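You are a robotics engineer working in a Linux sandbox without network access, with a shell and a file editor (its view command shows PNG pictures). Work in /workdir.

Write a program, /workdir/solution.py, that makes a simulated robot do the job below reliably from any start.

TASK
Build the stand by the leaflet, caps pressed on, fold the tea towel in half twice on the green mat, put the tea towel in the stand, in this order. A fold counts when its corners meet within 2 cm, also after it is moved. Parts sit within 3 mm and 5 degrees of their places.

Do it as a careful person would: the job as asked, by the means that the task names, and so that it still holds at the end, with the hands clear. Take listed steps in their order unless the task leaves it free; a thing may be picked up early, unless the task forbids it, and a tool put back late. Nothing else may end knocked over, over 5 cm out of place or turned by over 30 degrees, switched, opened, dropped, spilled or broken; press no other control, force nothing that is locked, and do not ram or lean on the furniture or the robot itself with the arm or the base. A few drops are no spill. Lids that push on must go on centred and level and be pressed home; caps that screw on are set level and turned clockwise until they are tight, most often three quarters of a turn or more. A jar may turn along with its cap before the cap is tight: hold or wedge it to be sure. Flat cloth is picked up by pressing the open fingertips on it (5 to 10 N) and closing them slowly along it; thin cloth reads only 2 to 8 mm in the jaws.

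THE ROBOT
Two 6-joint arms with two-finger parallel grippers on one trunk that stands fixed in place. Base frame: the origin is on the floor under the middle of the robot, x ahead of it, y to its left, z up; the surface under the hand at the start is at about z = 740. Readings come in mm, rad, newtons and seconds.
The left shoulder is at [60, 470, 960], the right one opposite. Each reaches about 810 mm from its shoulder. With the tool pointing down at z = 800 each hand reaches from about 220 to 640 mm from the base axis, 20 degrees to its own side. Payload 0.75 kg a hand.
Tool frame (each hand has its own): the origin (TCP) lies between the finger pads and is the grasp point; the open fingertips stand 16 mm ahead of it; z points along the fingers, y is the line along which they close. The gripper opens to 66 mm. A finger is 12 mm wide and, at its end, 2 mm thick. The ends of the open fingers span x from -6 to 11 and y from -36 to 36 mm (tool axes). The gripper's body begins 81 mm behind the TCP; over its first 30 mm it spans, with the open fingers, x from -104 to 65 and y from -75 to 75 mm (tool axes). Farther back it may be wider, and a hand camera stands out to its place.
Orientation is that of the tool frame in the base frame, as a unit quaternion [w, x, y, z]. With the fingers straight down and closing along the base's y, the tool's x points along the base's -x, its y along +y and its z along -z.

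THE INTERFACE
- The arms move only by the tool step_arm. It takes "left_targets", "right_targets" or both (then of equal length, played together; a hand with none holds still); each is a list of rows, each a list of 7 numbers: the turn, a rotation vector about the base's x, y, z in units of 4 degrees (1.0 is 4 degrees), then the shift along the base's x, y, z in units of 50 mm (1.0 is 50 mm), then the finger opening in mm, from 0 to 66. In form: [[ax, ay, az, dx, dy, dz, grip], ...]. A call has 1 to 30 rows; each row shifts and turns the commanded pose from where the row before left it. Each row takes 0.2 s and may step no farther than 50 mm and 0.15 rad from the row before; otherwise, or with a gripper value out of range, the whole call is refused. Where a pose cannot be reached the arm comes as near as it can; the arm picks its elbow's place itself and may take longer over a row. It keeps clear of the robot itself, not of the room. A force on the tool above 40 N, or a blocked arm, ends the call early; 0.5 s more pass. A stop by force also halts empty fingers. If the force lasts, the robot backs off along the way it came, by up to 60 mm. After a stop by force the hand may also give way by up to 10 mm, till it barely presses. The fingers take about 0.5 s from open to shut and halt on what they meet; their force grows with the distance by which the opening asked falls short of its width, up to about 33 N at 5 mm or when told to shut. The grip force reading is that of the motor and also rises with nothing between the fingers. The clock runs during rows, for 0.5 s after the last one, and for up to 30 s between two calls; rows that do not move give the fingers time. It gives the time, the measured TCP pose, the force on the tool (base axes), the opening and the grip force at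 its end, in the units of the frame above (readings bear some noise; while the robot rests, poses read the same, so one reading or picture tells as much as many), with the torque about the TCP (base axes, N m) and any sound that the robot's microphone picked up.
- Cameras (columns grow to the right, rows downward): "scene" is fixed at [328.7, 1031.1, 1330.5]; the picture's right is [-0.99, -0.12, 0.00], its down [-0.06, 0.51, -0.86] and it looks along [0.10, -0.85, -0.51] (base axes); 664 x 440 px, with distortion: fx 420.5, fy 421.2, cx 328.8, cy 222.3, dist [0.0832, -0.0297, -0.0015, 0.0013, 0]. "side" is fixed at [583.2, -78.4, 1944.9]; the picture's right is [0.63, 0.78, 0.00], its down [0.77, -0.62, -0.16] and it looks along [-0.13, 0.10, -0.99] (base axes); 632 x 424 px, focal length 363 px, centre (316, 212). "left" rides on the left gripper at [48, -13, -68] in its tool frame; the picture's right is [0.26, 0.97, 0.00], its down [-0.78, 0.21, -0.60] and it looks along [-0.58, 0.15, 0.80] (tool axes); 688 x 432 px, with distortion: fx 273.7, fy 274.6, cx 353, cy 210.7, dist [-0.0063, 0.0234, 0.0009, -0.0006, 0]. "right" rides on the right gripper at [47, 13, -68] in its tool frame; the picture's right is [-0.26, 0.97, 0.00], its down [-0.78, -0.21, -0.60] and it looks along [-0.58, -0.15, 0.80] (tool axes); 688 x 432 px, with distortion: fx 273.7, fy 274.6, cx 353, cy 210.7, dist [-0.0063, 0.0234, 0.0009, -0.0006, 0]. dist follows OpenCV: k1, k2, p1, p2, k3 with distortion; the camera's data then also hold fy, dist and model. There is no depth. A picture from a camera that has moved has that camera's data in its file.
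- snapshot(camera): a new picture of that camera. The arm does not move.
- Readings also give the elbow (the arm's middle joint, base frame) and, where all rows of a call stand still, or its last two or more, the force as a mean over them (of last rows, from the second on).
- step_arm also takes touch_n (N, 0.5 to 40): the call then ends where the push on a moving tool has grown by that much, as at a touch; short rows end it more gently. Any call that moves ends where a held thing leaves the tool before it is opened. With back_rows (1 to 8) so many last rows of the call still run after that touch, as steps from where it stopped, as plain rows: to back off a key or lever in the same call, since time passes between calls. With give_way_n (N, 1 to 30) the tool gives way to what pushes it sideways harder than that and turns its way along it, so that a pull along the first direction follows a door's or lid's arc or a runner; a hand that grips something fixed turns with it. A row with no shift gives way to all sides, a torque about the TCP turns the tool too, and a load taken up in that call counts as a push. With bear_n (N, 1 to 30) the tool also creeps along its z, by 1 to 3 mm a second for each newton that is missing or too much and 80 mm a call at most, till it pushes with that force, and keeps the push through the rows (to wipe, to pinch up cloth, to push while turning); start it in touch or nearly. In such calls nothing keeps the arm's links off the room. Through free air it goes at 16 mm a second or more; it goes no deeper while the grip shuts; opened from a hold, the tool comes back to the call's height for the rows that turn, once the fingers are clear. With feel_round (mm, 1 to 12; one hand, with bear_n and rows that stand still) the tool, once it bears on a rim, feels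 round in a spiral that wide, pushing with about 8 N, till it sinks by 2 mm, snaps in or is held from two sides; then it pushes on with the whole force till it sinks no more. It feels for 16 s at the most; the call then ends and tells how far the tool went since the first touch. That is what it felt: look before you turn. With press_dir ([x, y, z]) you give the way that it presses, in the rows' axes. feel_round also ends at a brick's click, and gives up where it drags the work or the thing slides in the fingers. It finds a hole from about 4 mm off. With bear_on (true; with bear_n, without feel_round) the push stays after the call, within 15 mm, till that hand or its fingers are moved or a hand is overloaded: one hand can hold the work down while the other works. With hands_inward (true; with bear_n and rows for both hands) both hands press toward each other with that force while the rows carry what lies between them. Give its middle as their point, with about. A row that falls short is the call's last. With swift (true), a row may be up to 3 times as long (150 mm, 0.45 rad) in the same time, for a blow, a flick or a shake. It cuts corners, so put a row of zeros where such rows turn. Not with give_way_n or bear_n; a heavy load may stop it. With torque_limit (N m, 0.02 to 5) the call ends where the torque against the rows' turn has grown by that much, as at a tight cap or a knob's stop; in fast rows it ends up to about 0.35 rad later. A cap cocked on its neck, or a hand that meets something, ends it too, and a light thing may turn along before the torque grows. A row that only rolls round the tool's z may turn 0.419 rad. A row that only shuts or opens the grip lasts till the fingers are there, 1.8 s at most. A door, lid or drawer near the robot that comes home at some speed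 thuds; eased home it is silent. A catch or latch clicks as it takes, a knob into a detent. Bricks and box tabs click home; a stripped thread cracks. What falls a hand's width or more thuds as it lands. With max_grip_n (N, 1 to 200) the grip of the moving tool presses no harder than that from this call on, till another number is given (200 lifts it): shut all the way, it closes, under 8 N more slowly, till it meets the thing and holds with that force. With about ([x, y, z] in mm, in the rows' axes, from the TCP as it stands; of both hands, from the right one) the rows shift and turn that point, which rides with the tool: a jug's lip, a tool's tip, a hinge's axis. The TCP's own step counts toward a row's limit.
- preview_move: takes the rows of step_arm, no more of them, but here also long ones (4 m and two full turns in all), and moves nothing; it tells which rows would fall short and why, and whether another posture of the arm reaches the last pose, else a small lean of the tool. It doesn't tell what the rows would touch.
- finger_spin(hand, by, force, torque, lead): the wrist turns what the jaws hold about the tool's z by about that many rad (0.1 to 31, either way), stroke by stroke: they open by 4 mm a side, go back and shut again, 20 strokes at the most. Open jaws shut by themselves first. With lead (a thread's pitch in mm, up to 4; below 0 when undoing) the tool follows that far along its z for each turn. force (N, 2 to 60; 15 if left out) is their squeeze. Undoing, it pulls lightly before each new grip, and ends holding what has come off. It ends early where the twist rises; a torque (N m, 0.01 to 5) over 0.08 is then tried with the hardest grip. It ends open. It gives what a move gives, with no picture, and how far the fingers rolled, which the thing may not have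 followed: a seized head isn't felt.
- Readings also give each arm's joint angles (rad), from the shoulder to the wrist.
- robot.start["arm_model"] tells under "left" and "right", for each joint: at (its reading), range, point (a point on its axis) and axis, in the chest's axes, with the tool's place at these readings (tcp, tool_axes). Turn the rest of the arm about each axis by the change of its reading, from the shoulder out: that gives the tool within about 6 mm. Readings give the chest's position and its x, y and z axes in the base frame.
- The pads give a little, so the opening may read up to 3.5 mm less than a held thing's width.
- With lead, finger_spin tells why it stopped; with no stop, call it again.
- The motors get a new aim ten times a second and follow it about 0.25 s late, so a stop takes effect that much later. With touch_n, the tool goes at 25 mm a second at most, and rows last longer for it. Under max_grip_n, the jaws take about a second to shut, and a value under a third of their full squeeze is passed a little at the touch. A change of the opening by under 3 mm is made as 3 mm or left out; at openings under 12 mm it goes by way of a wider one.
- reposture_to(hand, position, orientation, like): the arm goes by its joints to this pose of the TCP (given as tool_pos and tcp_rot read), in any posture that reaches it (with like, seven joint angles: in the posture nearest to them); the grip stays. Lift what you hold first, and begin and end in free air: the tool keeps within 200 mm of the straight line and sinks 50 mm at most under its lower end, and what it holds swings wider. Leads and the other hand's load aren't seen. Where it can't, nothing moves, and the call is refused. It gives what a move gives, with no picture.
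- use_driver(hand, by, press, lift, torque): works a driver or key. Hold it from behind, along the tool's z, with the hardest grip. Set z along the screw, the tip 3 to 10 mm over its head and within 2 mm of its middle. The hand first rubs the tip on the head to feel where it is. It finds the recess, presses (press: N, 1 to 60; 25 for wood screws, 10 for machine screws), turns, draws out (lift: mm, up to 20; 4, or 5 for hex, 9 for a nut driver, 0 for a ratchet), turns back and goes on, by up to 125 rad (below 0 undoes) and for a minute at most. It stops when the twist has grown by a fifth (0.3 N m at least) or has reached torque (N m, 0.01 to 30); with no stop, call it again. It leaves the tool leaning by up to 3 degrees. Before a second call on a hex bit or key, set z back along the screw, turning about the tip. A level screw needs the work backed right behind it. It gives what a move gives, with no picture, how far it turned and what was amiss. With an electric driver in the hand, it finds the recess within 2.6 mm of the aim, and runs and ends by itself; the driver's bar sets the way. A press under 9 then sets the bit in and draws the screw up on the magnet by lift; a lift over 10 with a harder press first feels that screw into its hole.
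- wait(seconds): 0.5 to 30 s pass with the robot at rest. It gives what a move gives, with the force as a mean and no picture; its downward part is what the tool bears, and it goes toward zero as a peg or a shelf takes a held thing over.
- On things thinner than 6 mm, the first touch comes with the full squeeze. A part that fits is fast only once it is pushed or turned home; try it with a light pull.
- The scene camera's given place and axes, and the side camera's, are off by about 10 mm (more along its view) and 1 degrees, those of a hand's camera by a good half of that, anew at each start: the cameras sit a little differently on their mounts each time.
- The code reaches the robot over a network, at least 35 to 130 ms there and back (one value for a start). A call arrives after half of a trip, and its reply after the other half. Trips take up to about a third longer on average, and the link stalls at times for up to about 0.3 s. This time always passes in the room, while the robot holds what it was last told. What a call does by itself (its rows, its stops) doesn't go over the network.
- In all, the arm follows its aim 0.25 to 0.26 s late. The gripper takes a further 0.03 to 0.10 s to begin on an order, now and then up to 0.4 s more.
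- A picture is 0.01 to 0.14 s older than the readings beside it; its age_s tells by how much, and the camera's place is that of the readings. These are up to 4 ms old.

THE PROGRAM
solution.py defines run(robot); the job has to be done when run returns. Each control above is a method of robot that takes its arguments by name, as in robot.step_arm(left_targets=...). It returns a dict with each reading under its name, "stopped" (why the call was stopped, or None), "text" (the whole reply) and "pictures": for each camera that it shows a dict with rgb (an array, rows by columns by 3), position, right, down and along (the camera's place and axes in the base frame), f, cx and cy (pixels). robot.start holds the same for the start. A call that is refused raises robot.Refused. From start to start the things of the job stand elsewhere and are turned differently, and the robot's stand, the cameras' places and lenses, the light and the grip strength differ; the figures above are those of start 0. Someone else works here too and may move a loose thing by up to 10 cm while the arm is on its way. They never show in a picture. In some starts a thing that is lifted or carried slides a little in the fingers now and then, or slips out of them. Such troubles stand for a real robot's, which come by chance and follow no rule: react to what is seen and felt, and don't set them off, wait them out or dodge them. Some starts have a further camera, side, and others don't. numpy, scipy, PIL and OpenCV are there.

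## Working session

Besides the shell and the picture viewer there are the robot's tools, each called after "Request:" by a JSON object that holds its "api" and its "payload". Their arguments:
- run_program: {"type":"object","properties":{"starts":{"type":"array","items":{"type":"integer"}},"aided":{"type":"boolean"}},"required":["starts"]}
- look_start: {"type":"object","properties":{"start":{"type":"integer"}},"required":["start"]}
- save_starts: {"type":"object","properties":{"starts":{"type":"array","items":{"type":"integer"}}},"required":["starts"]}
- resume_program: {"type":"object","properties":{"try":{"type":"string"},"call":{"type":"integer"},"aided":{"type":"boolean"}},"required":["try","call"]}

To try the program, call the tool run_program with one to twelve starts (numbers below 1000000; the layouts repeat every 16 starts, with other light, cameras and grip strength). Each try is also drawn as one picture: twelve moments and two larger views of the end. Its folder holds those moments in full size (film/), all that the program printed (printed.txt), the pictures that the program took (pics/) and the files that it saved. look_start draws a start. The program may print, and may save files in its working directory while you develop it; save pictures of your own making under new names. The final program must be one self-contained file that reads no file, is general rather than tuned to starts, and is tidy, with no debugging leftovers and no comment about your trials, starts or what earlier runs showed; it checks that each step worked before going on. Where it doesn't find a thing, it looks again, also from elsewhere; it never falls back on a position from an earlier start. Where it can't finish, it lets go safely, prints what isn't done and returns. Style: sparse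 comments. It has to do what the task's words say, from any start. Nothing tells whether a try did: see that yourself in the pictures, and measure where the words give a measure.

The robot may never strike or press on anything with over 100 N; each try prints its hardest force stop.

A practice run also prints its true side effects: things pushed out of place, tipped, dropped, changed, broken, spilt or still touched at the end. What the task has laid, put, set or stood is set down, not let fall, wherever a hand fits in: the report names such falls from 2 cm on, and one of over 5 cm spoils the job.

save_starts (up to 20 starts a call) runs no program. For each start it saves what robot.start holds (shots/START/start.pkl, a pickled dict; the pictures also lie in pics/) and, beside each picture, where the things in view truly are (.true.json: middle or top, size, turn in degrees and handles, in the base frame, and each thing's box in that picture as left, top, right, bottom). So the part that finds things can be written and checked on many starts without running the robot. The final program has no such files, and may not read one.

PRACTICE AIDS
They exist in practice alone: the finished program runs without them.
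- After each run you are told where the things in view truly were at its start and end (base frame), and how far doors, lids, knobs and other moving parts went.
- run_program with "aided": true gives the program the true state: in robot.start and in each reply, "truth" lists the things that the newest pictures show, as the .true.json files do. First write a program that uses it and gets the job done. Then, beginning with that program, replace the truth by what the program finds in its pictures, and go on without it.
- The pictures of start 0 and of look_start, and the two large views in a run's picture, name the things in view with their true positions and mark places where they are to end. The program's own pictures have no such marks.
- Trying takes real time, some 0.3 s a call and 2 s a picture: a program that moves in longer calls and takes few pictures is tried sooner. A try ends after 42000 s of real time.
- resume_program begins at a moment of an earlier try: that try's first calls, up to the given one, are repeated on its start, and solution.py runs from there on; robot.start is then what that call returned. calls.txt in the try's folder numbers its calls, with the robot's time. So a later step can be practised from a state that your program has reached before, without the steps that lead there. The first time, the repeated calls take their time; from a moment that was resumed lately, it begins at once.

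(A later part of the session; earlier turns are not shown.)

```bash
cd /workdir && for r in runs/019* runs/020* runs/021*; do echo == $r; grep -v -E "settle|shot" $r/log.txt | sed 's/\.0,/,/g;s/\.0]/]/g' | cut -c1-150; done; cd dev;  python3 -c "
from lib import *
I=[]
for r in ('019_start32','020_start32','021_start32'):
    i,l=peeks(r,'scene',(350,150,490,264)); I+=[cv2.resize(x,(260,212)) for x,t in zip(i,l) if t in('hang','laid','end')]
    S=shots(r,'scoop')
    I+=[cv2.resize(s.rgb[0:342,140:560],(260,212)) for s in S[:2]+S[-1:]]
grid(I,cols=6)
"
```

```text
== runs/019_start32
PEEK 5 fold2 [[474, -142, 745], [466, -128, 741], [466, -128, 743], [467, -145, 741]] 775.0 0.26
V 1
SCOOP 9.6 [ -9.7 -16.3  15.4] [3.3 8.3 5.5] [-2.33  7.63  6.57]
9.0
PEEK 17 up [[447, -85, 778], [411, -50, 755], [399, -103, 747], [409, -120, 741]] 968.0 0.11
PEEK 21 hang [[468, -189, 778], [438, -158, 755], [387, -117, 741], [413, -187, 741]] 968.0 0.13
PEEK 23 laid [[463, -171, 744], [423, -156, 741], [391, -118, 741], [417, -172, 741]] 790.0 0.24
PEEK 30 end [[464, -169, 744], [423, -156, 741], [394, -119, 741], [417, -172, 741]] 789.0 0.25
== runs/020_start32
PEEK 5 fold2 [[474, -142, 745], [466, -128, 741], [466, -128, 743], [467, -145, 741]] 775.0 0.26
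V 2
SCOOP 10.5 [-7.3 -6.2 14.1] [-2.3 -6.1 10.1] [ 7.95 -3.34  6.32]
6.2
PEEK 14 up [[450, -51, 955], [438, -34, 924], [458, -34, 931], [448, -48, 941]] 984.0 0.08
PEEK 18 hang [[467, -3, 942], [461, 23, 912], [478, 19, 924], [467, 4, 928]] 975.0 0.09
PEEK 20 laid [[484, -149, 777], [475, -127, 741], [487, -130, 747], [478, -147, 759]] 803.0 0.22
PEEK 27 end [[499, -165, 742], [495, -136, 741], [499, -143, 741], [500, -159, 741]] 770.0 0.26
== runs/021_start32
PEEK 5 fold2 [[474, -142, 745], [466, -128, 741], [466, -128, 743], [467, -145, 741]] 775.0 0.26
V 0
SCOOP 3.4 [-4.4 -6.1 13.2] [-5.1 -3.6  9.2] [-5.25  7.04  6.15]
3.1
PEEK 14 up [[423, -98, 770], [427, -73, 761], [425, -79, 763], [409, -93, 773]] 920.0 0.11
PEEK 18 hang [[367, -131, 772], [386, -143, 763], [381, -142, 763], [368, -121, 775]] 921.0 0.1
PEEK 20 laid [[341, -97, 749], [390, -111, 741], [373, -122, 741], [360, -99, 743]] 791.0 0.2
PEEK 27 end [[343, -106, 746], [388, -109, 741], [370, -120, 741], [360, -101, 741]] 782.0 0.23
```

View /workdir/view/a.png

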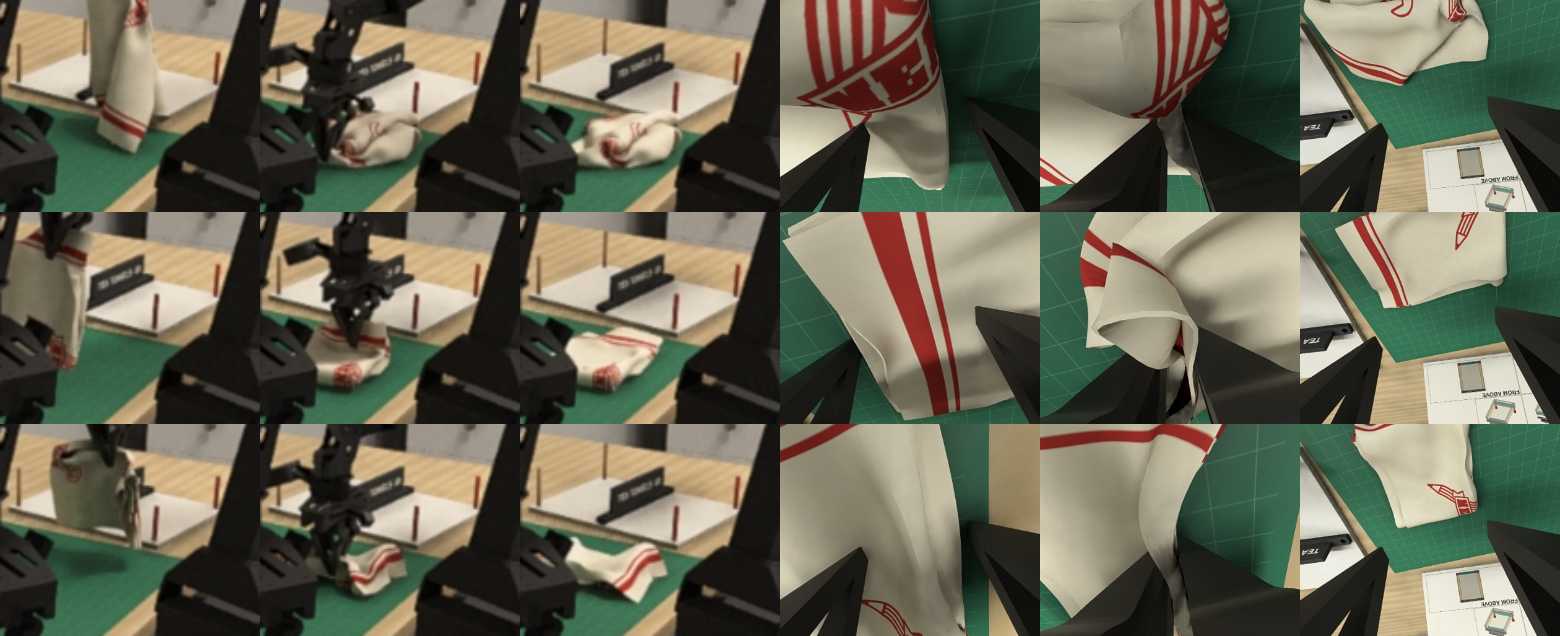

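```bash
cd /workdir && ls -la . src dev && cat src/a_geom.py src/b_arm.py
```

```text
.:
total 76
drwxr-xr-x  9 agent agent  4096 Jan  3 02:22 .
drwxr-xr-x 22 root  root   4096 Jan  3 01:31 ..
drwxr-xr-x  2 agent agent  4096 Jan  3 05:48 dev
drwxr-xr-x  2 agent agent  4096 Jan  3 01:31 pics
drwxr-xr-x 44 agent agent  4096 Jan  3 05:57 runs
drwxr-xr-x 18 agent agent  4096 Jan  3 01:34 shots
-rw-r--r--  1 agent agent 29312 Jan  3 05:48 solution.py
drwxr-xr-x  2 agent agent  4096 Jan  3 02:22 src
drwxr-xr-x  3 agent agent  4096 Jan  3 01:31 start0
drwxr-xr-x  2 agent agent  4096 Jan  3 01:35 view

dev:
total 164
drwxr-xr-x 2 agent agent  4096 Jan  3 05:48 .
drwxr-xr-x 9 agent agent  4096 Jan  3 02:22 ..
-rw-r--r-- 1 agent agent 21536 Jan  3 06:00 _all.py
-rw-r--r-- 1 agent agent  1869 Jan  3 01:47 an1.py
-rw-r--r-- 1 agent agent   841 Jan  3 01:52 an2.py
-rw-r--r-- 1 agent agent  2946 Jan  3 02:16 an3.py
-rw-r--r-- 1 agent agent   489 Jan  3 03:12 an4.py
-rw-r--r-- 1 agent agent  1073 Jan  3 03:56 an5.py
-rw-r--r-- 1 agent agent  3481 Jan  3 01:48 ba.py
-rw-r--r-- 1 agent agent  1824 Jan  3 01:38 base0.py
-rw-r--r-- 1 agent agent   519 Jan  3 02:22 build.py
-rw-r--r-- 1 agent agent  4676 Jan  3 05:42 cloth0.py
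-rw-r--r-- 1 agent agent  1284 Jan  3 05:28 devtools.py
-rw-r--r-- 1 agent agent  3234 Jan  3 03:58 e10.py
-rw-r--r-- 1 agent agent  2884 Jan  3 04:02 e11.py
-rw-r--r-- 1 agent agent  4950 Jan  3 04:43 e12.py
-rw-r--r-- 1 agent agent  3053 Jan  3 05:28 e13.py
-rw-r--r-- 1 agent agent  2388 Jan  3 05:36 e14.py
-rw-r--r-- 1 agent agent  2091 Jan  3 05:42 e15.py
-rw-r--r-- 1 agent agent  1810 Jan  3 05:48 e16.py
-rw-r--r-- 1 agent agent   690 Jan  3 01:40 e2.py
-rw-r--r-- 1 agent agent  1248 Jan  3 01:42 e3.py
-rw-r--r-- 1 agent agent   753 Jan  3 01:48 e4.py
-rw-r--r-- 1 agent agent  1209 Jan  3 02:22 e5.py
-rw-r--r-- 1 agent agent  3080 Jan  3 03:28 e6.py
-rw-r--r-- 1 agent agent  3689 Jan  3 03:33 e7.py
-rw-r--r-- 1 agent agent  2526 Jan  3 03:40 e8.py
-rw-r--r-- 1 agent agent  1047 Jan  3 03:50 e9.py
-rw-r--r-- 1 agent agent  1542 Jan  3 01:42 kin.py
-rw-r--r-- 1 agent agent  3125 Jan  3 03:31 lib.py
-rw-r--r-- 1 agent agent   419 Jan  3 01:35 mont.py
-rw-r--r-- 1 agent agent   795 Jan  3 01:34 summ.py
-rw-r--r-- 1 agent agent   458 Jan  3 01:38 t1.py
-rw-r--r-- 1 agent agent   747 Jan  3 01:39 tri.py

src:
total 32
drwxr-xr-x 2 agent agent  4096 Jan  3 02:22 .
drwxr-xr-x 9 agent agent  4096 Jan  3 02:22 ..
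-rw-r--r-- 1 agent agent  2682 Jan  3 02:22 a_geom.py
-rw-r--r-- 1 agent agent 11789 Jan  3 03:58 b_arm.py
-rw-r--r-- 1 agent agent  7065 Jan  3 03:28 c_shot.py
"""Builds the tea towel stand, folds the towel twice and lays it in the stand.

Lengths are in mm. Poses are 4 x 4 matrices in the base frame.
"""
import itertools

import cv2
import numpy as np
from scipy.optimize import least_squares
from scipy.spatial.transform import Rotation

import pickle, time, traceback  #dev
LOG = open('log.txt', 'w') if __name__ != 'sol' else None  #dev
KEPT = []  #dev
def say(*a):  #dev
    with np.printoptions(precision=2, suppress=True, linewidth=250):  #dev
        print(*[round(x, 2) if isinstance(x, float) else x for x in a], file=LOG, flush=True)  #dev
def keep(*a):  #dev
    if LOG:  #dev
        with open('log.pkl', 'ab') as f:  #dev
            pickle.dump(a, f)  #dev

TABLE = 740.0
UP = np.array([0.0, 0.0, 1.0])
rad, deg, norm = np.radians, np.degrees, np.linalg.norm


class Trouble(Exception):
    """A step that did not work."""


# ---------------------------------------------------------------- geometry

def rx(a):
    c, s = np.cos(a), np.sin(a)
    return np.array([[1, 0, 0], [0, c, -s], [0, s, c]])


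def ry(a):
    c, s = np.cos(a), np.sin(a)
    return np.array([[c, 0, s], [0, 1, 0], [-s, 0, c]])


def rz(a):
    c, s = np.cos(a), np.sin(a)
    return np.array([[c, -s, 0], [s, c, 0], [0, 0, 1]])


def spin(vector):
    return cv2.Rodrigues(np.asarray(vector, float))[0]


def turn_of(matrix):
    return Rotation.from_matrix(matrix[:3, :3]).as_rotvec()


def frame(position=(0, 0, 0), axes=np.eye(3)):
    pose = np.eye(4)
    pose[:3, :3], pose[:3, 3] = axes, position
    return pose


def inverse(pose):
    return frame(-pose[:3, :3].T @ pose[:3, 3], pose[:3, :3].T)


def apply(pose, points):
    return np.asarray(points, float) @ pose[:3, :3].T + pose[:3, 3]


def shifted(pose, by):
    return frame(pose[:3, 3] + by, pose[:3, :3])


def raised(pose, by):
    return shifted(pose, by * UP)


def blend(a, b, share):
    axes = spin(share * turn_of(b @ inverse(a))) @ a[:3, :3]
    return frame(a[:3, 3] + share * (b[:3, 3] - a[:3, 3]), axes)


def unit(vector):
    return vector / max(norm(vector), 1e-9)


def wrap(angle, period=2 * np.pi):
    return (angle + period / 2) % period - period / 2


def bearing(vector):
    return np.arctan2(vector[1], vector[0])


def toward(angle):
    return np.array([np.cos(angle), np.sin(angle), 0.0])


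def at_height(point, z):
    return np.array([point[0], point[1], z])


def tool_pose(position, heading, pitch=0.0, roll=0.0):
    """Fingers down; the hand camera looks along heading, and pitch leans the fingers that way."""
    return frame(position, rz(heading) @ rx(roll) @ ry(np.pi - pitch))


def heading_of(pose):
    return bearing(pose[:3, 1]) - np.pi / 2


# ---------------------------------------------------------------- arms

UPPER_ARM, FOREARM, HAND = np.array([59.6, 0.0, 300.0]), 300.0, 199.8
TIP = 16.0
OPEN = 66.0
JOINT_LOW = np.array([-2.0, -1.6, 0.45, -2.6, 0.15, -2.9])
JOINT_HIGH = np.array([2.0, 1.17, 2.95, 2.6, 2.1, 2.9])
FRICTION, LOAD_FRICTION = rad([0.33, 0.1, 0.38, 0.15, 0.1, 0.2]), rad([0, 0.08, 0, 0, 0, 0])
SAG = rad([0.0, 0.13, 0.085, 0.0, 0.0, 0.0])


class Arm:
    """Kinematics, calibration and friction state of one arm."""

    def __init__(self, name, start):
        self.name = name
        self.side = 1 if name == 'left' else -1
        self.shoulder = np.array(start['arm_model'][name]['point'][1]) + start['chest position']
        self.errors = np.zeros(16)
        self.grip = OPEN
        self.update(start)
        self.aim = self.read.copy()
        self.slack = np.zeros(6)
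        self.goal = self.pose
        self.mount = inverse(self.fk(self.read)) @ camera_pose(start['pictures'][name])

    def update(self, reply):
        w, x, y, z = reply[self.name + '_tcp_rot']
        axes = Rotation.from_quat([x, y, z, w]).as_matrix()
        self.read = self.ik(frame(reply[self.name + '_tool_pos'], axes))
        self.opening = reply[self.name + '_grip_width']
        self.force = np.array(reply[self.name + '_contact_force'])

    def fk(self, q):
        upper = rz(q[0]) @ ry(q[1])
        fore = upper @ ry(q[2])
        axes = fore @ rz(q[3]) @ ry(q[4]) @ rz(q[5])
        return frame(self.shoulder + upper @ UPPER_ARM + FOREARM * fore[:, 2] + HAND * axes[:, 2], axes)

    def ik(self, pose):
        wrist = pose[:3, 3] - HAND * pose[:3, 2] - self.shoulder
        upper, crook = norm(UPPER_ARM), np.arctan2(UPPER_ARM[0], UPPER_ARM[2])
        bend = np.arccos(np.clip((wrist @ wrist - upper ** 2 - FOREARM ** 2) / (2 * upper * FOREARM), -1, 1))
        waist = bearing(wrist)
        lift = (np.arctan2(norm(wrist[:2]), wrist[2]) - crook
                - np.arctan2(FOREARM * np.sin(bend), upper + FOREARM * np.cos(bend)))
        rest = (rz(waist) @ ry(lift + bend + crook)).T @ pose[:3, :3]
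        return np.array([waist, lift, bend + crook, bearing(rest[:, 2]),
                         np.arccos(np.clip(rest[2, 2], -1, 1)), np.arctan2(rest[2, 1], -rest[2, 0])])

    def margin(self, pose):
        """How far the nearest joint is from its limit at this pose; below zero it is out of reach."""
        q = self.ik(pose)
        return min((q - JOINT_LOW).min(), (JOINT_HIGH - q).min())

    @staticmethod
    def load(q):
        """Rough gravity torque on each joint, N m."""
        fore = ry(q[1] + q[2])
        hand = fore @ rz(q[3]) @ ry(q[4])
        lever = np.cross(hand[:, 2], -0.7 * UP)
        elbow = lever[1] + 4.1 * fore[0, 2]
        shoulder = elbow + 0.024 * (ry(q[1]) @ UPPER_ARM)[0]
        return np.array([0.0, shoulder, elbow, lever @ fore[:, 2], lever @ hand[:, 1], 0.0])

    def offsets(self, q, errors=None):
        errors = self.errors if errors is None else errors
        flex = np.r_[0, errors[12:16], 0] * (self.load(q) - [0, 8, 4, 0, 0, 0])
        return rad(errors[:6] + flex)

    def true_camera(self, q, errors=None):
        errors = self.errors if errors is None else errors
        mount = frame(self.mount[:3, 3] + errors[6:9], spin(rad(errors[9:12])) @ self.mount[:3, :3])
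        return self.fk(q + self.offsets(q, errors)) @ mount

    @property
    def pose(self):
        return self.fk(self.read + self.offsets(self.read))

    def reading_for(self, pose):
        q = self.ik(pose)
        return q - self.offsets(q)

    def lag(self, q, slack):
        """How far the joints rest from their aim after moving in the directions slack (-1 to 1)."""
        load = self.load(q)
        return SAG * load - slack * (FRICTION + LOAD_FRICTION * np.abs(load))

    def natural_heading(self, point):
        return bearing(point - self.shoulder)


def camera_pose(picture):
    axes = np.array([picture['right'], picture['down'], picture['along']], float).T
    return frame(picture['position'], Rotation.from_matrix(axes).as_matrix())


class Rig:
    """Moves the arms to true poses and takes pictures."""

    def __init__(self, robot):
        self.robot = robot
        self.left, self.right = Arm('left', robot.start), Arm('right', robot.start)
        self.arms = (self.left, self.right)
        self.clock = 0.0  #dev
        self.calls = 0  #dev
        self.truth = robot.start.get('truth')  #dev

    def take(self, reply):
        for arm in self.arms:
            arm.update(reply)
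        self.clock = reply['clock']  #dev
        self.calls += 1  #dev
        self.reply = reply  #dev
        return reply

    def resync(self, arm, pose=None):
        """Gives the arm an absolute aim, after a call that left the aim unknown."""
        if pose is not None:
            arm.goal = pose
        q = arm.reading_for(arm.goal)
        arm.slack = np.clip((q - arm.read) / rad(0.3), -1, 1)
        arm.aim = q - arm.lag(q, arm.slack)
        aim = arm.fk(arm.aim)
        x, y, z, w = Rotation.from_matrix(aim[:3, :3]).as_quat()
        self.take(self.robot.reposture_to(hand=arm.name, position=aim[:3, 3].tolist(), orientation=[w, x, y, z]))

    def send(self, aims, grips=None, **options):
        """Plays joint aims, {arm: [q, ...]}, ramping to any new grips; returns why it was stopped, if it was."""
        count = len(next(iter(aims.values())))
        widths = {arm: np.linspace(arm.grip, (grips or {}).get(arm, arm.grip), count + 1)[1:] for arm in aims}
        for first in range(0, count, 30):
            rows, part = {}, slice(first, first + 30)
            for arm, path in aims.items():
                poses = [arm.fk(q) for q in [arm.aim] + path[part]]
                rows[arm.name + '_targets'] = [
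                    [*(deg(turn_of(b @ inverse(a))) / 4).tolist(), *((b - a)[:3, 3] / 50).tolist(), float(width)]
                    for a, b, width in zip(poses, poses[1:], widths[arm][part])]
                arm.aim, arm.grip = path[part][-1], widths[arm][part][-1]
            reply = self.take(self.robot.step_arm(**rows, **options))
            keep('step', self.calls, [(a.name, a.aim.copy(), a.read.copy(), a.force, np.array(reply[a.name + '_moment']), reply.get(a.name + '_mean force'), a.slack.copy()) for a in aims])  #dev
            if reply['stopped'] or 'out of reach' in reply['text']:
                say('   STOP', reply['stopped'], [l for l in reply['text'].split('\n') if 'reach' in l])  #dev
                for arm in aims:
                    arm.aim, arm.goal = arm.read.copy(), arm.pose
                return reply['stopped'] or 'out of reach'
        return None

    def follow(self, paths, speed=180.0, pressing=False, **options):
        """Moves along {arm: [pose, ...]} together, easing in and out."""
        paths = {arm: [arm.goal] + path for arm, path in paths.items()}
        spans = np.max([[max(norm((b - a)[:3, 3]), 270 * norm(turn_of(b @ inverse(a))), 1e-3)
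                         for a, b in zip(path, path[1:])] for path in paths.values()], axis=0)
        marks = np.r_[0, np.cumsum(spans)]
        top = min(speed, 180.0) * 0.2
        steps = []
        while sum(steps) < marks[-1]:
            steps.insert(0, min(top, 6.0 * 2 ** min(len(steps), 4)))
        if len(steps) > 3:
            steps = [steps[0] / 2] + steps
        places = np.interp(np.cumsum(steps) / sum(steps) * marks[-1], marks, np.arange(len(marks)))
        aims, slacks = {}, {}
        for arm, path in paths.items():
            aims[arm] = []
            last, slack = arm.reading_for(path[0]), arm.slack
            for place in places:
                k = min(int(place), len(spans) - 1)
                pose = blend(path[k], path[k + 1], place - k)
                q = arm.reading_for(pose)
                if arm.margin(pose) < min(-0.06, arm.margin(path[0]) - 0.01) or abs(q[5] - last[5]) > 1:
                    raise Trouble(f'the {arm.name} arm cannot reach {pose[:3, 3].round()}')
                slack = np.clip(slack + (q - last) / rad(0.1), -1, 1)
                if pressing:
                    slack[1] = max(slack[1], 0.3)
                last = q
                aims[arm].append(q - arm.lag(q, slack))
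            slacks[arm] = slack
        aims = self.within_limits(aims)
        for arm, path in paths.items():
            arm.goal, arm.slack = path[-1], slacks[arm]
        return self.send(aims, **options)

    @staticmethod
    def within_limits(aims):
        """Splits the rows that would step too far."""
        out = {arm: [] for arm in aims}
        for row in zip(*aims.values()):
            lasts = [out[arm][-1] if out[arm] else arm.aim for arm in aims]
            pairs = [(arm.fk(a), arm.fk(b)) for arm, a, b in zip(aims, lasts, row)]
            parts = int(max(max(norm((b - a)[:3, 3]) / 47, norm(turn_of(b @ inverse(a))) / 0.143) for a, b in pairs)) + 1
            for arm, a, b in zip(aims, lasts, row):
                out[arm] += [a + (b - a) * (k + 1) / parts for k in range(parts)]
        return out

    def move(self, arm, *poses, speed=180.0):
        """A free move; a wide turn of the wrist goes the way that its joint allows."""
        path = [arm.goal]
        for pose in poses:
            start, roll = path[-1], (arm.ik(path[-1])[5], arm.ik(pose)[5])
            if abs(roll[1] - roll[0]) > 1.5:
                for share in (0.25, 0.5, 0.75):
                    fingers = unit(start[:3, 2] + share * (pose[:3, 2] - start[:3, 2]))
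                    axes = spin(np.cross(start[:3, 2], fingers)) @ start[:3, :3]
                    q = arm.ik(frame(blend(start, pose, share)[:3, 3], axes))
                    path.append(arm.fk(np.r_[q[:5], roll[0] + share * (roll[1] - roll[0])]))
            path.append(pose)
        self.move_together({arm: path[1:]}, speed)

    def move_together(self, paths, speed=180.0, **options):
        stopped = self.follow(paths, speed, **options)
        if stopped:
            for arm in paths:
                self.resync(arm, arm.pose)
            raise Trouble(f'a move was stopped: {stopped}')

    def settle(self, *arms, within=1.0, tries=5):
        """Works off what friction left of the way to the goal."""
        for _ in range(tries):
            aims = {}
            for arm in arms:
                miss = arm.goal @ inverse(arm.pose)
                if max(norm((arm.goal - arm.pose)[:3, 3]), 130 * norm(turn_of(miss))) < within:
                    continue
                q = arm.reading_for(arm.goal)
                due = np.abs(q - arm.read) > within * rad([0.055, 0.055, 0.08, 0.15, 0.15, 0.2])
                way = np.sign(q - arm.read)
                onward = due & (way * arm.slack > 0.99)
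                arm.slack = np.where(due, way, arm.slack)
                aim = np.where(onward, arm.aim + q - arm.read, np.where(due, q - arm.lag(q, 0.85 * arm.slack), arm.aim))
                aims[arm] = [(arm.aim + aim) / 2, aim]
            if not aims or self.send(aims):
                break
            say('      settle', *[np.r_[(a.goal - a.pose)[:3, 3], deg(turn_of(a.goal @ inverse(a.pose)))] for a in aims])  #dev

    def jaws(self, arm, opening, rows=1, **options):
        arm.grip = opening
        self.send({arm: [arm.aim] * rows}, **options)
        return arm.opening

    def shoot(self, arm, tag=''):
        reply = self.robot.snapshot(camera=arm.name)
        picture = reply['pictures'][arm.name]
        self.truth = reply.get('truth')  #dev
        shot = Shot(picture, arm)
        say('   shot', self.calls + 1, arm.name, tag, 't', self.clock, arm.pose[:3, 3])  #dev
        self.calls += 1  #dev
        keep('shot', self.calls, tag, arm.name, picture, arm.errors.copy(), arm.mount, arm.opening, self.truth)  #dev
        return shot
```

```bash
cd /workdir && cat src/c_shot.py dev/lib.py dev/devtools.py dev/build.py
```

```text
# ---------------------------------------------------------------- pictures

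class Shot:
    """A picture of a hand camera, with the camera's calibrated pose."""

    def __init__(self, picture, arm):
        self.arm, self.opening = arm, arm.opening
        self.rgb = np.ascontiguousarray(picture['rgb'])
        self.lens = np.array([[picture['f'], 0, picture['cx']], [0, picture.get('fy', picture['f']), picture['cy']], [0, 0, 1]])
        self.dist = np.array(picture.get('dist', np.zeros(5)), float)
        self.read = arm.ik(camera_pose(picture) @ inverse(arm.mount))
        self.locate()

    def locate(self):
        self.camera = self.arm.true_camera(self.read)
        self.tool = self.arm.fk(self.read + self.arm.offsets(self.read))

    def project(self, points):
        """Pixels of points in the base frame; far outside the picture for points beside or behind it."""
        local = (np.asarray(points, float) - self.camera[:3, 3]) @ self.camera[:3, :3]
        depth = np.maximum(local[..., 2], 1e-3)
        x, y = np.clip(local[..., 0] / depth, -3, 3), np.clip(local[..., 1] / depth, -3, 3)
        k1, k2, p1, p2, k3 = self.dist
        r2 = np.minimum(x * x + y * y, 3.0)
        radial = 1 + r2 * (k1 + r2 * (k2 + r2 * k3))
        u = x * radial + 2 * p1 * x * y + p2 * (r2 + 2 * x * x)
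        v = y * radial + p1 * (r2 + 2 * y * y) + 2 * p2 * x * y
        pixels = np.stack([u * self.lens[0, 0] + self.lens[0, 2], v * self.lens[1, 1] + self.lens[1, 2]], -1)
        return np.where(local[..., 2:] > 1, pixels, -1e4)

    def rays(self, pixels):
        flat = cv2.undistortPoints(np.asarray(pixels, float).reshape(-1, 1, 2), self.lens, self.dist)[:, 0]
        return np.c_[flat, np.ones(len(flat))] @ self.camera[:3, :3].T

    def on_plane(self, pixels, z):
        rays = self.rays(pixels)
        return self.camera[:3, 3] + rays * ((z - self.camera[2, 3]) / np.minimum(rays[:, 2:], -1e-3))


def lookup(image, pixels, smooth=cv2.INTER_LINEAR):
    """Values of an image at pixels of any shape; zero outside it."""
    grid = np.asarray(pixels, np.float32)
    flat = grid if grid.ndim == 3 else grid.reshape(-1, 1, 2)
    return cv2.remap(image, flat, None, smooth).reshape(grid.shape[:-1] + image.shape[2:])


class Chart:
    """A level grid of points, for seeing pictures as from straight above."""

    def __init__(self, low, high, cell):
        self.low, self.cell = np.array(low[:2], float), cell
        self.x, self.y = np.meshgrid(np.arange(low[0], high[0], cell), np.arange(low[1], high[1], cell))

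    def pixels(self, shot, z):
        return shot.project(np.stack([self.x, self.y, np.full_like(self.x, z)], -1))

    def place(self, cells):
        return self.low + self.cell * np.asarray(cells, float)

    def cells(self, points):
        return (np.asarray(points, float)[..., :2] - self.low) / self.cell


# ---------------------------------------------------------------- self-calibration

CLOTH = TABLE + 1.0
ERROR_SPREAD = np.array([2, 1, 1, 4, 3, 3, 5, 5, 5, 0.5, 0.5, 0.5, 0.03, 0.05, 0.3, 0.3])


def calibration_poses(arm, centre):
    """Views of centre that differ in every joint."""
    poses = []
    for heading, pitch, roll, distance, slant in (
            (0, 0, 0, 250, 18), (-55, 10, 20, 230, 25), (-100, -5, 0, 250, 10), (-20, 30, -25, 190, 10),
            (0, -18, 10, 170, 35), (55, 10, -15, 220, 20), (100, 0, 22, 240, 20), (20, 30, 25, 290, 10),
            (0, 15, 0, 330, 40)):
        axes = tool_pose(centre, arm.natural_heading(centre) + arm.side * rad(heading), rad(pitch), arm.side * rad(roll))
        sight = axes[:3, :3] @ ry(-rad(slant)) @ UP
        pose = shifted(axes, -distance * sight - axes[:3, :3] @ arm.mount[:3, 3])
        pose[2, 3] = max(pose[2, 3], TABLE + 115)
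        for _ in range(40):
            if arm.margin(pose) > 0.15:
                poses.append(pose)
                break
            pose = shifted(pose, -10 * toward(arm.natural_heading(pose[:3, 3])))
    return poses


def shared_points(shots, centre):
    """Rays of the spots on the cloth's level that two pictures share: (picture, picture, ray, ray)."""
    chart = Chart(centre[:2] - [230, 290], centre[:2] + [230, 290], 0.8)
    sift, found = cv2.SIFT_create(900, contrastThreshold=0.02), []
    for shot in shots:
        pixels = chart.pixels(shot, CLOTH)
        grey = cv2.cvtColor(shot.rgb, cv2.COLOR_RGB2GRAY)
        bright = cv2.erode((cv2.blur(grey, (5, 5)) > 0.3 * np.percentile(grey, 90)).astype(np.uint8), np.ones((9, 9)))
        mask = cv2.erode(lookup(bright, pixels, cv2.INTER_NEAREST), np.ones((9, 9)))
        keys, marks = sift.detectAndCompute(lookup(grey, pixels, cv2.INTER_CUBIC), mask)
        spots = chart.place(np.reshape([key.pt for key in keys], (-1, 2)))
        local = apply(inverse(shot.camera), np.c_[spots, np.full(len(spots), CLOTH)])
        found.append((spots, marks, local / local[:, 2:]))
    pairs, chance = [], np.random.default_rng(0)
    for i, j in itertools.combinations(range(len(shots)), 2):
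        if min(len(found[i][0]), len(found[j][0])) < 15:
            continue
        near = cv2.BFMatcher().knnMatch(found[i][1], found[j][1], k=2)
        near = np.array([(m.queryIdx, m.trainIdx) for m, n in near if m.distance < 0.75 * n.distance])
        if len(near) < 15:
            continue
        _, good = cv2.findHomography(found[i][0][near[:, 0]], found[j][0][near[:, 1]], cv2.RANSAC, 1.5)
        if good is not None and good.sum() >= 15:
            pairs += [(i, j, found[i][2][a], found[j][2][b]) for a, b in chance.permutation(near[good[:, 0] > 0])[:40]]
    return pairs


def calibrate(arms, shots, centre):
    """Fits joint offsets and camera mounts so that all pictures agree; returns the misfit in pixels."""
    pairs = shared_points(shots, centre)
    if len(pairs) < 400:
        return np.inf
    first, second, out, back = (np.array(column) for column in zip(*pairs))

    def misfit(x):
        errors = dict(zip(arms, x.reshape(len(arms), -1)))
        cameras = np.array([shot.arm.true_camera(shot.read, errors[shot.arm]) for shot in shots])
        rays = np.einsum('nij,nj->ni', cameras[first, :3, :3], out)
        spots = cameras[first, :3, 3] + rays * (CLOTH - cameras[first, 2, 3:]) / rays[:, 2:]
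        seen = np.einsum('nji,nj->ni', cameras[second, :3, :3], spots - cameras[second, :3, 3])
        return (shots[0].lens[0, 0] * (seen[:, :2] / seen[:, 2:] - back[:, :2])).ravel()

    x, spread = np.zeros(16 * len(arms)), np.tile(ERROR_SPREAD, len(arms))
    for scale in (20.0, 3.0, 1.0, 0.7):
        weight = 0.15 / np.hypot(1, misfit(x) / scale)
        x = least_squares(lambda x: np.r_[weight * misfit(x), x / spread], x, max_nfev=8).x
    for arm, errors in zip(arms, x.reshape(len(arms), -1)):
        arm.errors = errors
        arm.goal = arm.pose
        say('cal', arm.name, errors)  #dev
    for shot in shots:
        shot.locate()
    say('cal pairs', len(pairs), 'misfit', float(np.median(np.abs(misfit(x)))), np.bincount(np.r_[first, second]))  #dev
    return np.median(np.abs(misfit(x)))
import sys,glob,types,pickle,numpy as np,cv2
sol=types.ModuleType('sol'); sys.modules['sol']=sol
exec(compile(''.join(open(f).read() for f in sorted(glob.glob('/workdir/src/*.py'))),'/workdir/dev/_all.py','exec'),sol.__dict__)
open('/workdir/dev/_all.py','w').write(''.join(open(f).read() for f in sorted(glob.glob('/workdir/src/*.py'))))
from sol import *
np.set_printoptions(precision=2,suppress=True,linewidth=200)
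def start(s): return pickle.load(open(f'/workdir/shots/{s%16}/start.pkl','rb'))
def rundir(r): return glob.glob(f'/workdir/runs/{r}')[0] if '/' not in r else r
def records(r,kind=None):
    out=[]
    with open(rundir(r)+'/log.pkl','rb') as f:
        while True:
            try: e=pickle.load(f)
            except Exception: break
            if kind is None or e[0]==kind: out.append(e)
    return out
_S0=None
def shots(r,tag=None):
    global _S0
    _S0=_S0 or start(0); out=[]
    for _,n,t,h,pic,err,mount,op,truth in records(r,'shot'):
        if tag is not None and not t.startswith(tag): continue
        a=Arm(h,_S0); a.errors=err; a.mount=mount; a.opening=op
        s=Shot(pic,a); s.tag=t; s.n=n; s.truth=truth; out.append(s)
    return out
def grid(ims,fn='/workdir/view/a.png',cols=2,scale=1,labels=None):
    ims=[np.ascontiguousarray(i if i.ndim==3 else np.dstack([i]*3)) for i in ims]
    if scale!=1: ims=[cv2.resize(i,None,fx=scale,fy=scale,interpolation=cv2.INTER_AREA if scale<1 else cv2.INTER_CUBIC) for i in ims]
    H=max(i.shape[0] for i in ims);W=max(i.shape[1] for i in ims)
    out=np.zeros((H*((len(ims)+cols-1)//cols),W*min(cols,len(ims)),3),np.uint8)
    for k,i in enumerate(ims):
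        y,x=k//cols*H,k%cols*W; out[y:y+i.shape[0],x:x+i.shape[1]]=i
        if labels: cv2.putText(out,str(labels[k]),(x+3,y+14),0,0.5,(255,255,0),1)
    cv2.imwrite(fn,out[:,:,::-1])
def dots(im,uv,c=(0,255,0),r=1):
    for u in np.reshape(uv,(-1,2)):
        if np.abs(u).max()<3000: cv2.circle(im,(int(round(u[0]*16)),int(round(u[1]*16))),int(r*16),c,-1,cv2.LINE_AA,4)
def truth_things(s):
    import json
    seen={}
    for f in glob.glob(f'/workdir/shots/{s%16}/pics/*.true.json'):
        for t in json.load(open(f))['things']: seen[(t['name'],tuple(t.get('centre',t.get('top'))))]=t
    return list(seen.values())
def overlay(s,things):
    im=s.rgb.copy()
    for t in things:
        if 'centre' not in t or 'yaw' not in t: continue
        T=frame(t['centre'],rz(rad(t['yaw'])))
        if 'slat' in t['name'] and 'board' not in t['name']:
            L=t['size'][0]/2; dots(im,s.project(apply(T,[[a*L,b*9,5.5] for a in(-1,1) for b in (-1,1)]+[[L-10,0,5.5],[10-L,0,5.5]])),(255,0,255))
        if t['name']=='stand':
            dots(im,s.project(apply(T,[[a*113,b*143,-27.5] for a in(-1,1) for b in (-1,1)]+[[a*100,b*130,z] for a in(-1,1) for b in (-1,1) for z in (-27.5,39.5)])),(0,0,255))
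        if t['name']=='dowel cap': dots(im,s.project(apply(T,[[0,0,9.5]])),(0,255,0))
    return im
def peeks(r,cam='scene',box=None): 
    E=[e for e in records(r,'peek') if e[2]==cam]
    return [e[3] if box is None else e[3][box[1]:box[3],box[0]:box[2]] for e in E],[e[1] for e in E]
def load_cal(rig, run):
    with open(f'/workdir/runs/{run}/log.pkl', 'rb') as f:
        while True:
            try: e = pickle.load(f)
            except Exception: break
            if e[0] == 'shot':
                arm = getattr(rig, e[3]); arm.errors = e[5]; arm.mount = e[6]
    for arm in rig.arms: arm.goal = arm.pose

def peek(rig, tag, cams=('scene', 'side')):
    for c in cams:
        r = rig.robot.snapshot(camera=c); rig.calls += 1
        keep('peek', tag, c, r['pictures'][c]['rgb'])
    rig.truth = r.get('truth')
    for t in rig.truth or []:
        if t['name'] == 'tea towel':
            say('PEEK', rig.calls, tag, t.get('own_corners'), t.get('top_z'), t.get('lies_open'))
            return np.array(t['own_corners'])

def rest_pose(arm):
    return tool_pose(arm.shoulder + [260, 0, 40], 0)

def resumed(robot, s, cal):
    now = robot.start
    class R:
        start = pickle.load(open(f'/workdir/shots/{s}/start.pkl', 'rb'))
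    rig = Rig(R); rig.robot = robot
    rig.take(robot.wait(seconds=0.5)); load_cal(rig, cal)
    for arm in rig.arms:
        arm.aim = arm.read.copy()
        arm.grip = 0 if arm.opening < 12 else min(66, arm.opening)
    return rig

def run_number():
    import os
    return int(os.path.basename(os.getcwd()).split('_')[0])
import sys,glob,re
# usage: build.py [final] [extra files...]
args=sys.argv[1:]; final='final' in args; extra=[a for a in args if a!='final']
src=''.join(open(f).read() for f in sorted(glob.glob('/workdir/src/*.py')))
for f in extra: src+='\n\n'+open(f).read()
if final:
    src='\n'.join(l for l in src.split('\n') if not l.rstrip().endswith('#dev'))
    src=re.sub(r'\n{4,}','\n\n\n',src); src=src.replace('Rotation\n\n\nTABLE','Rotation\n\nTABLE')
compile(src,'s','exec')
open('/workdir/solution.py','w').write(src)
```

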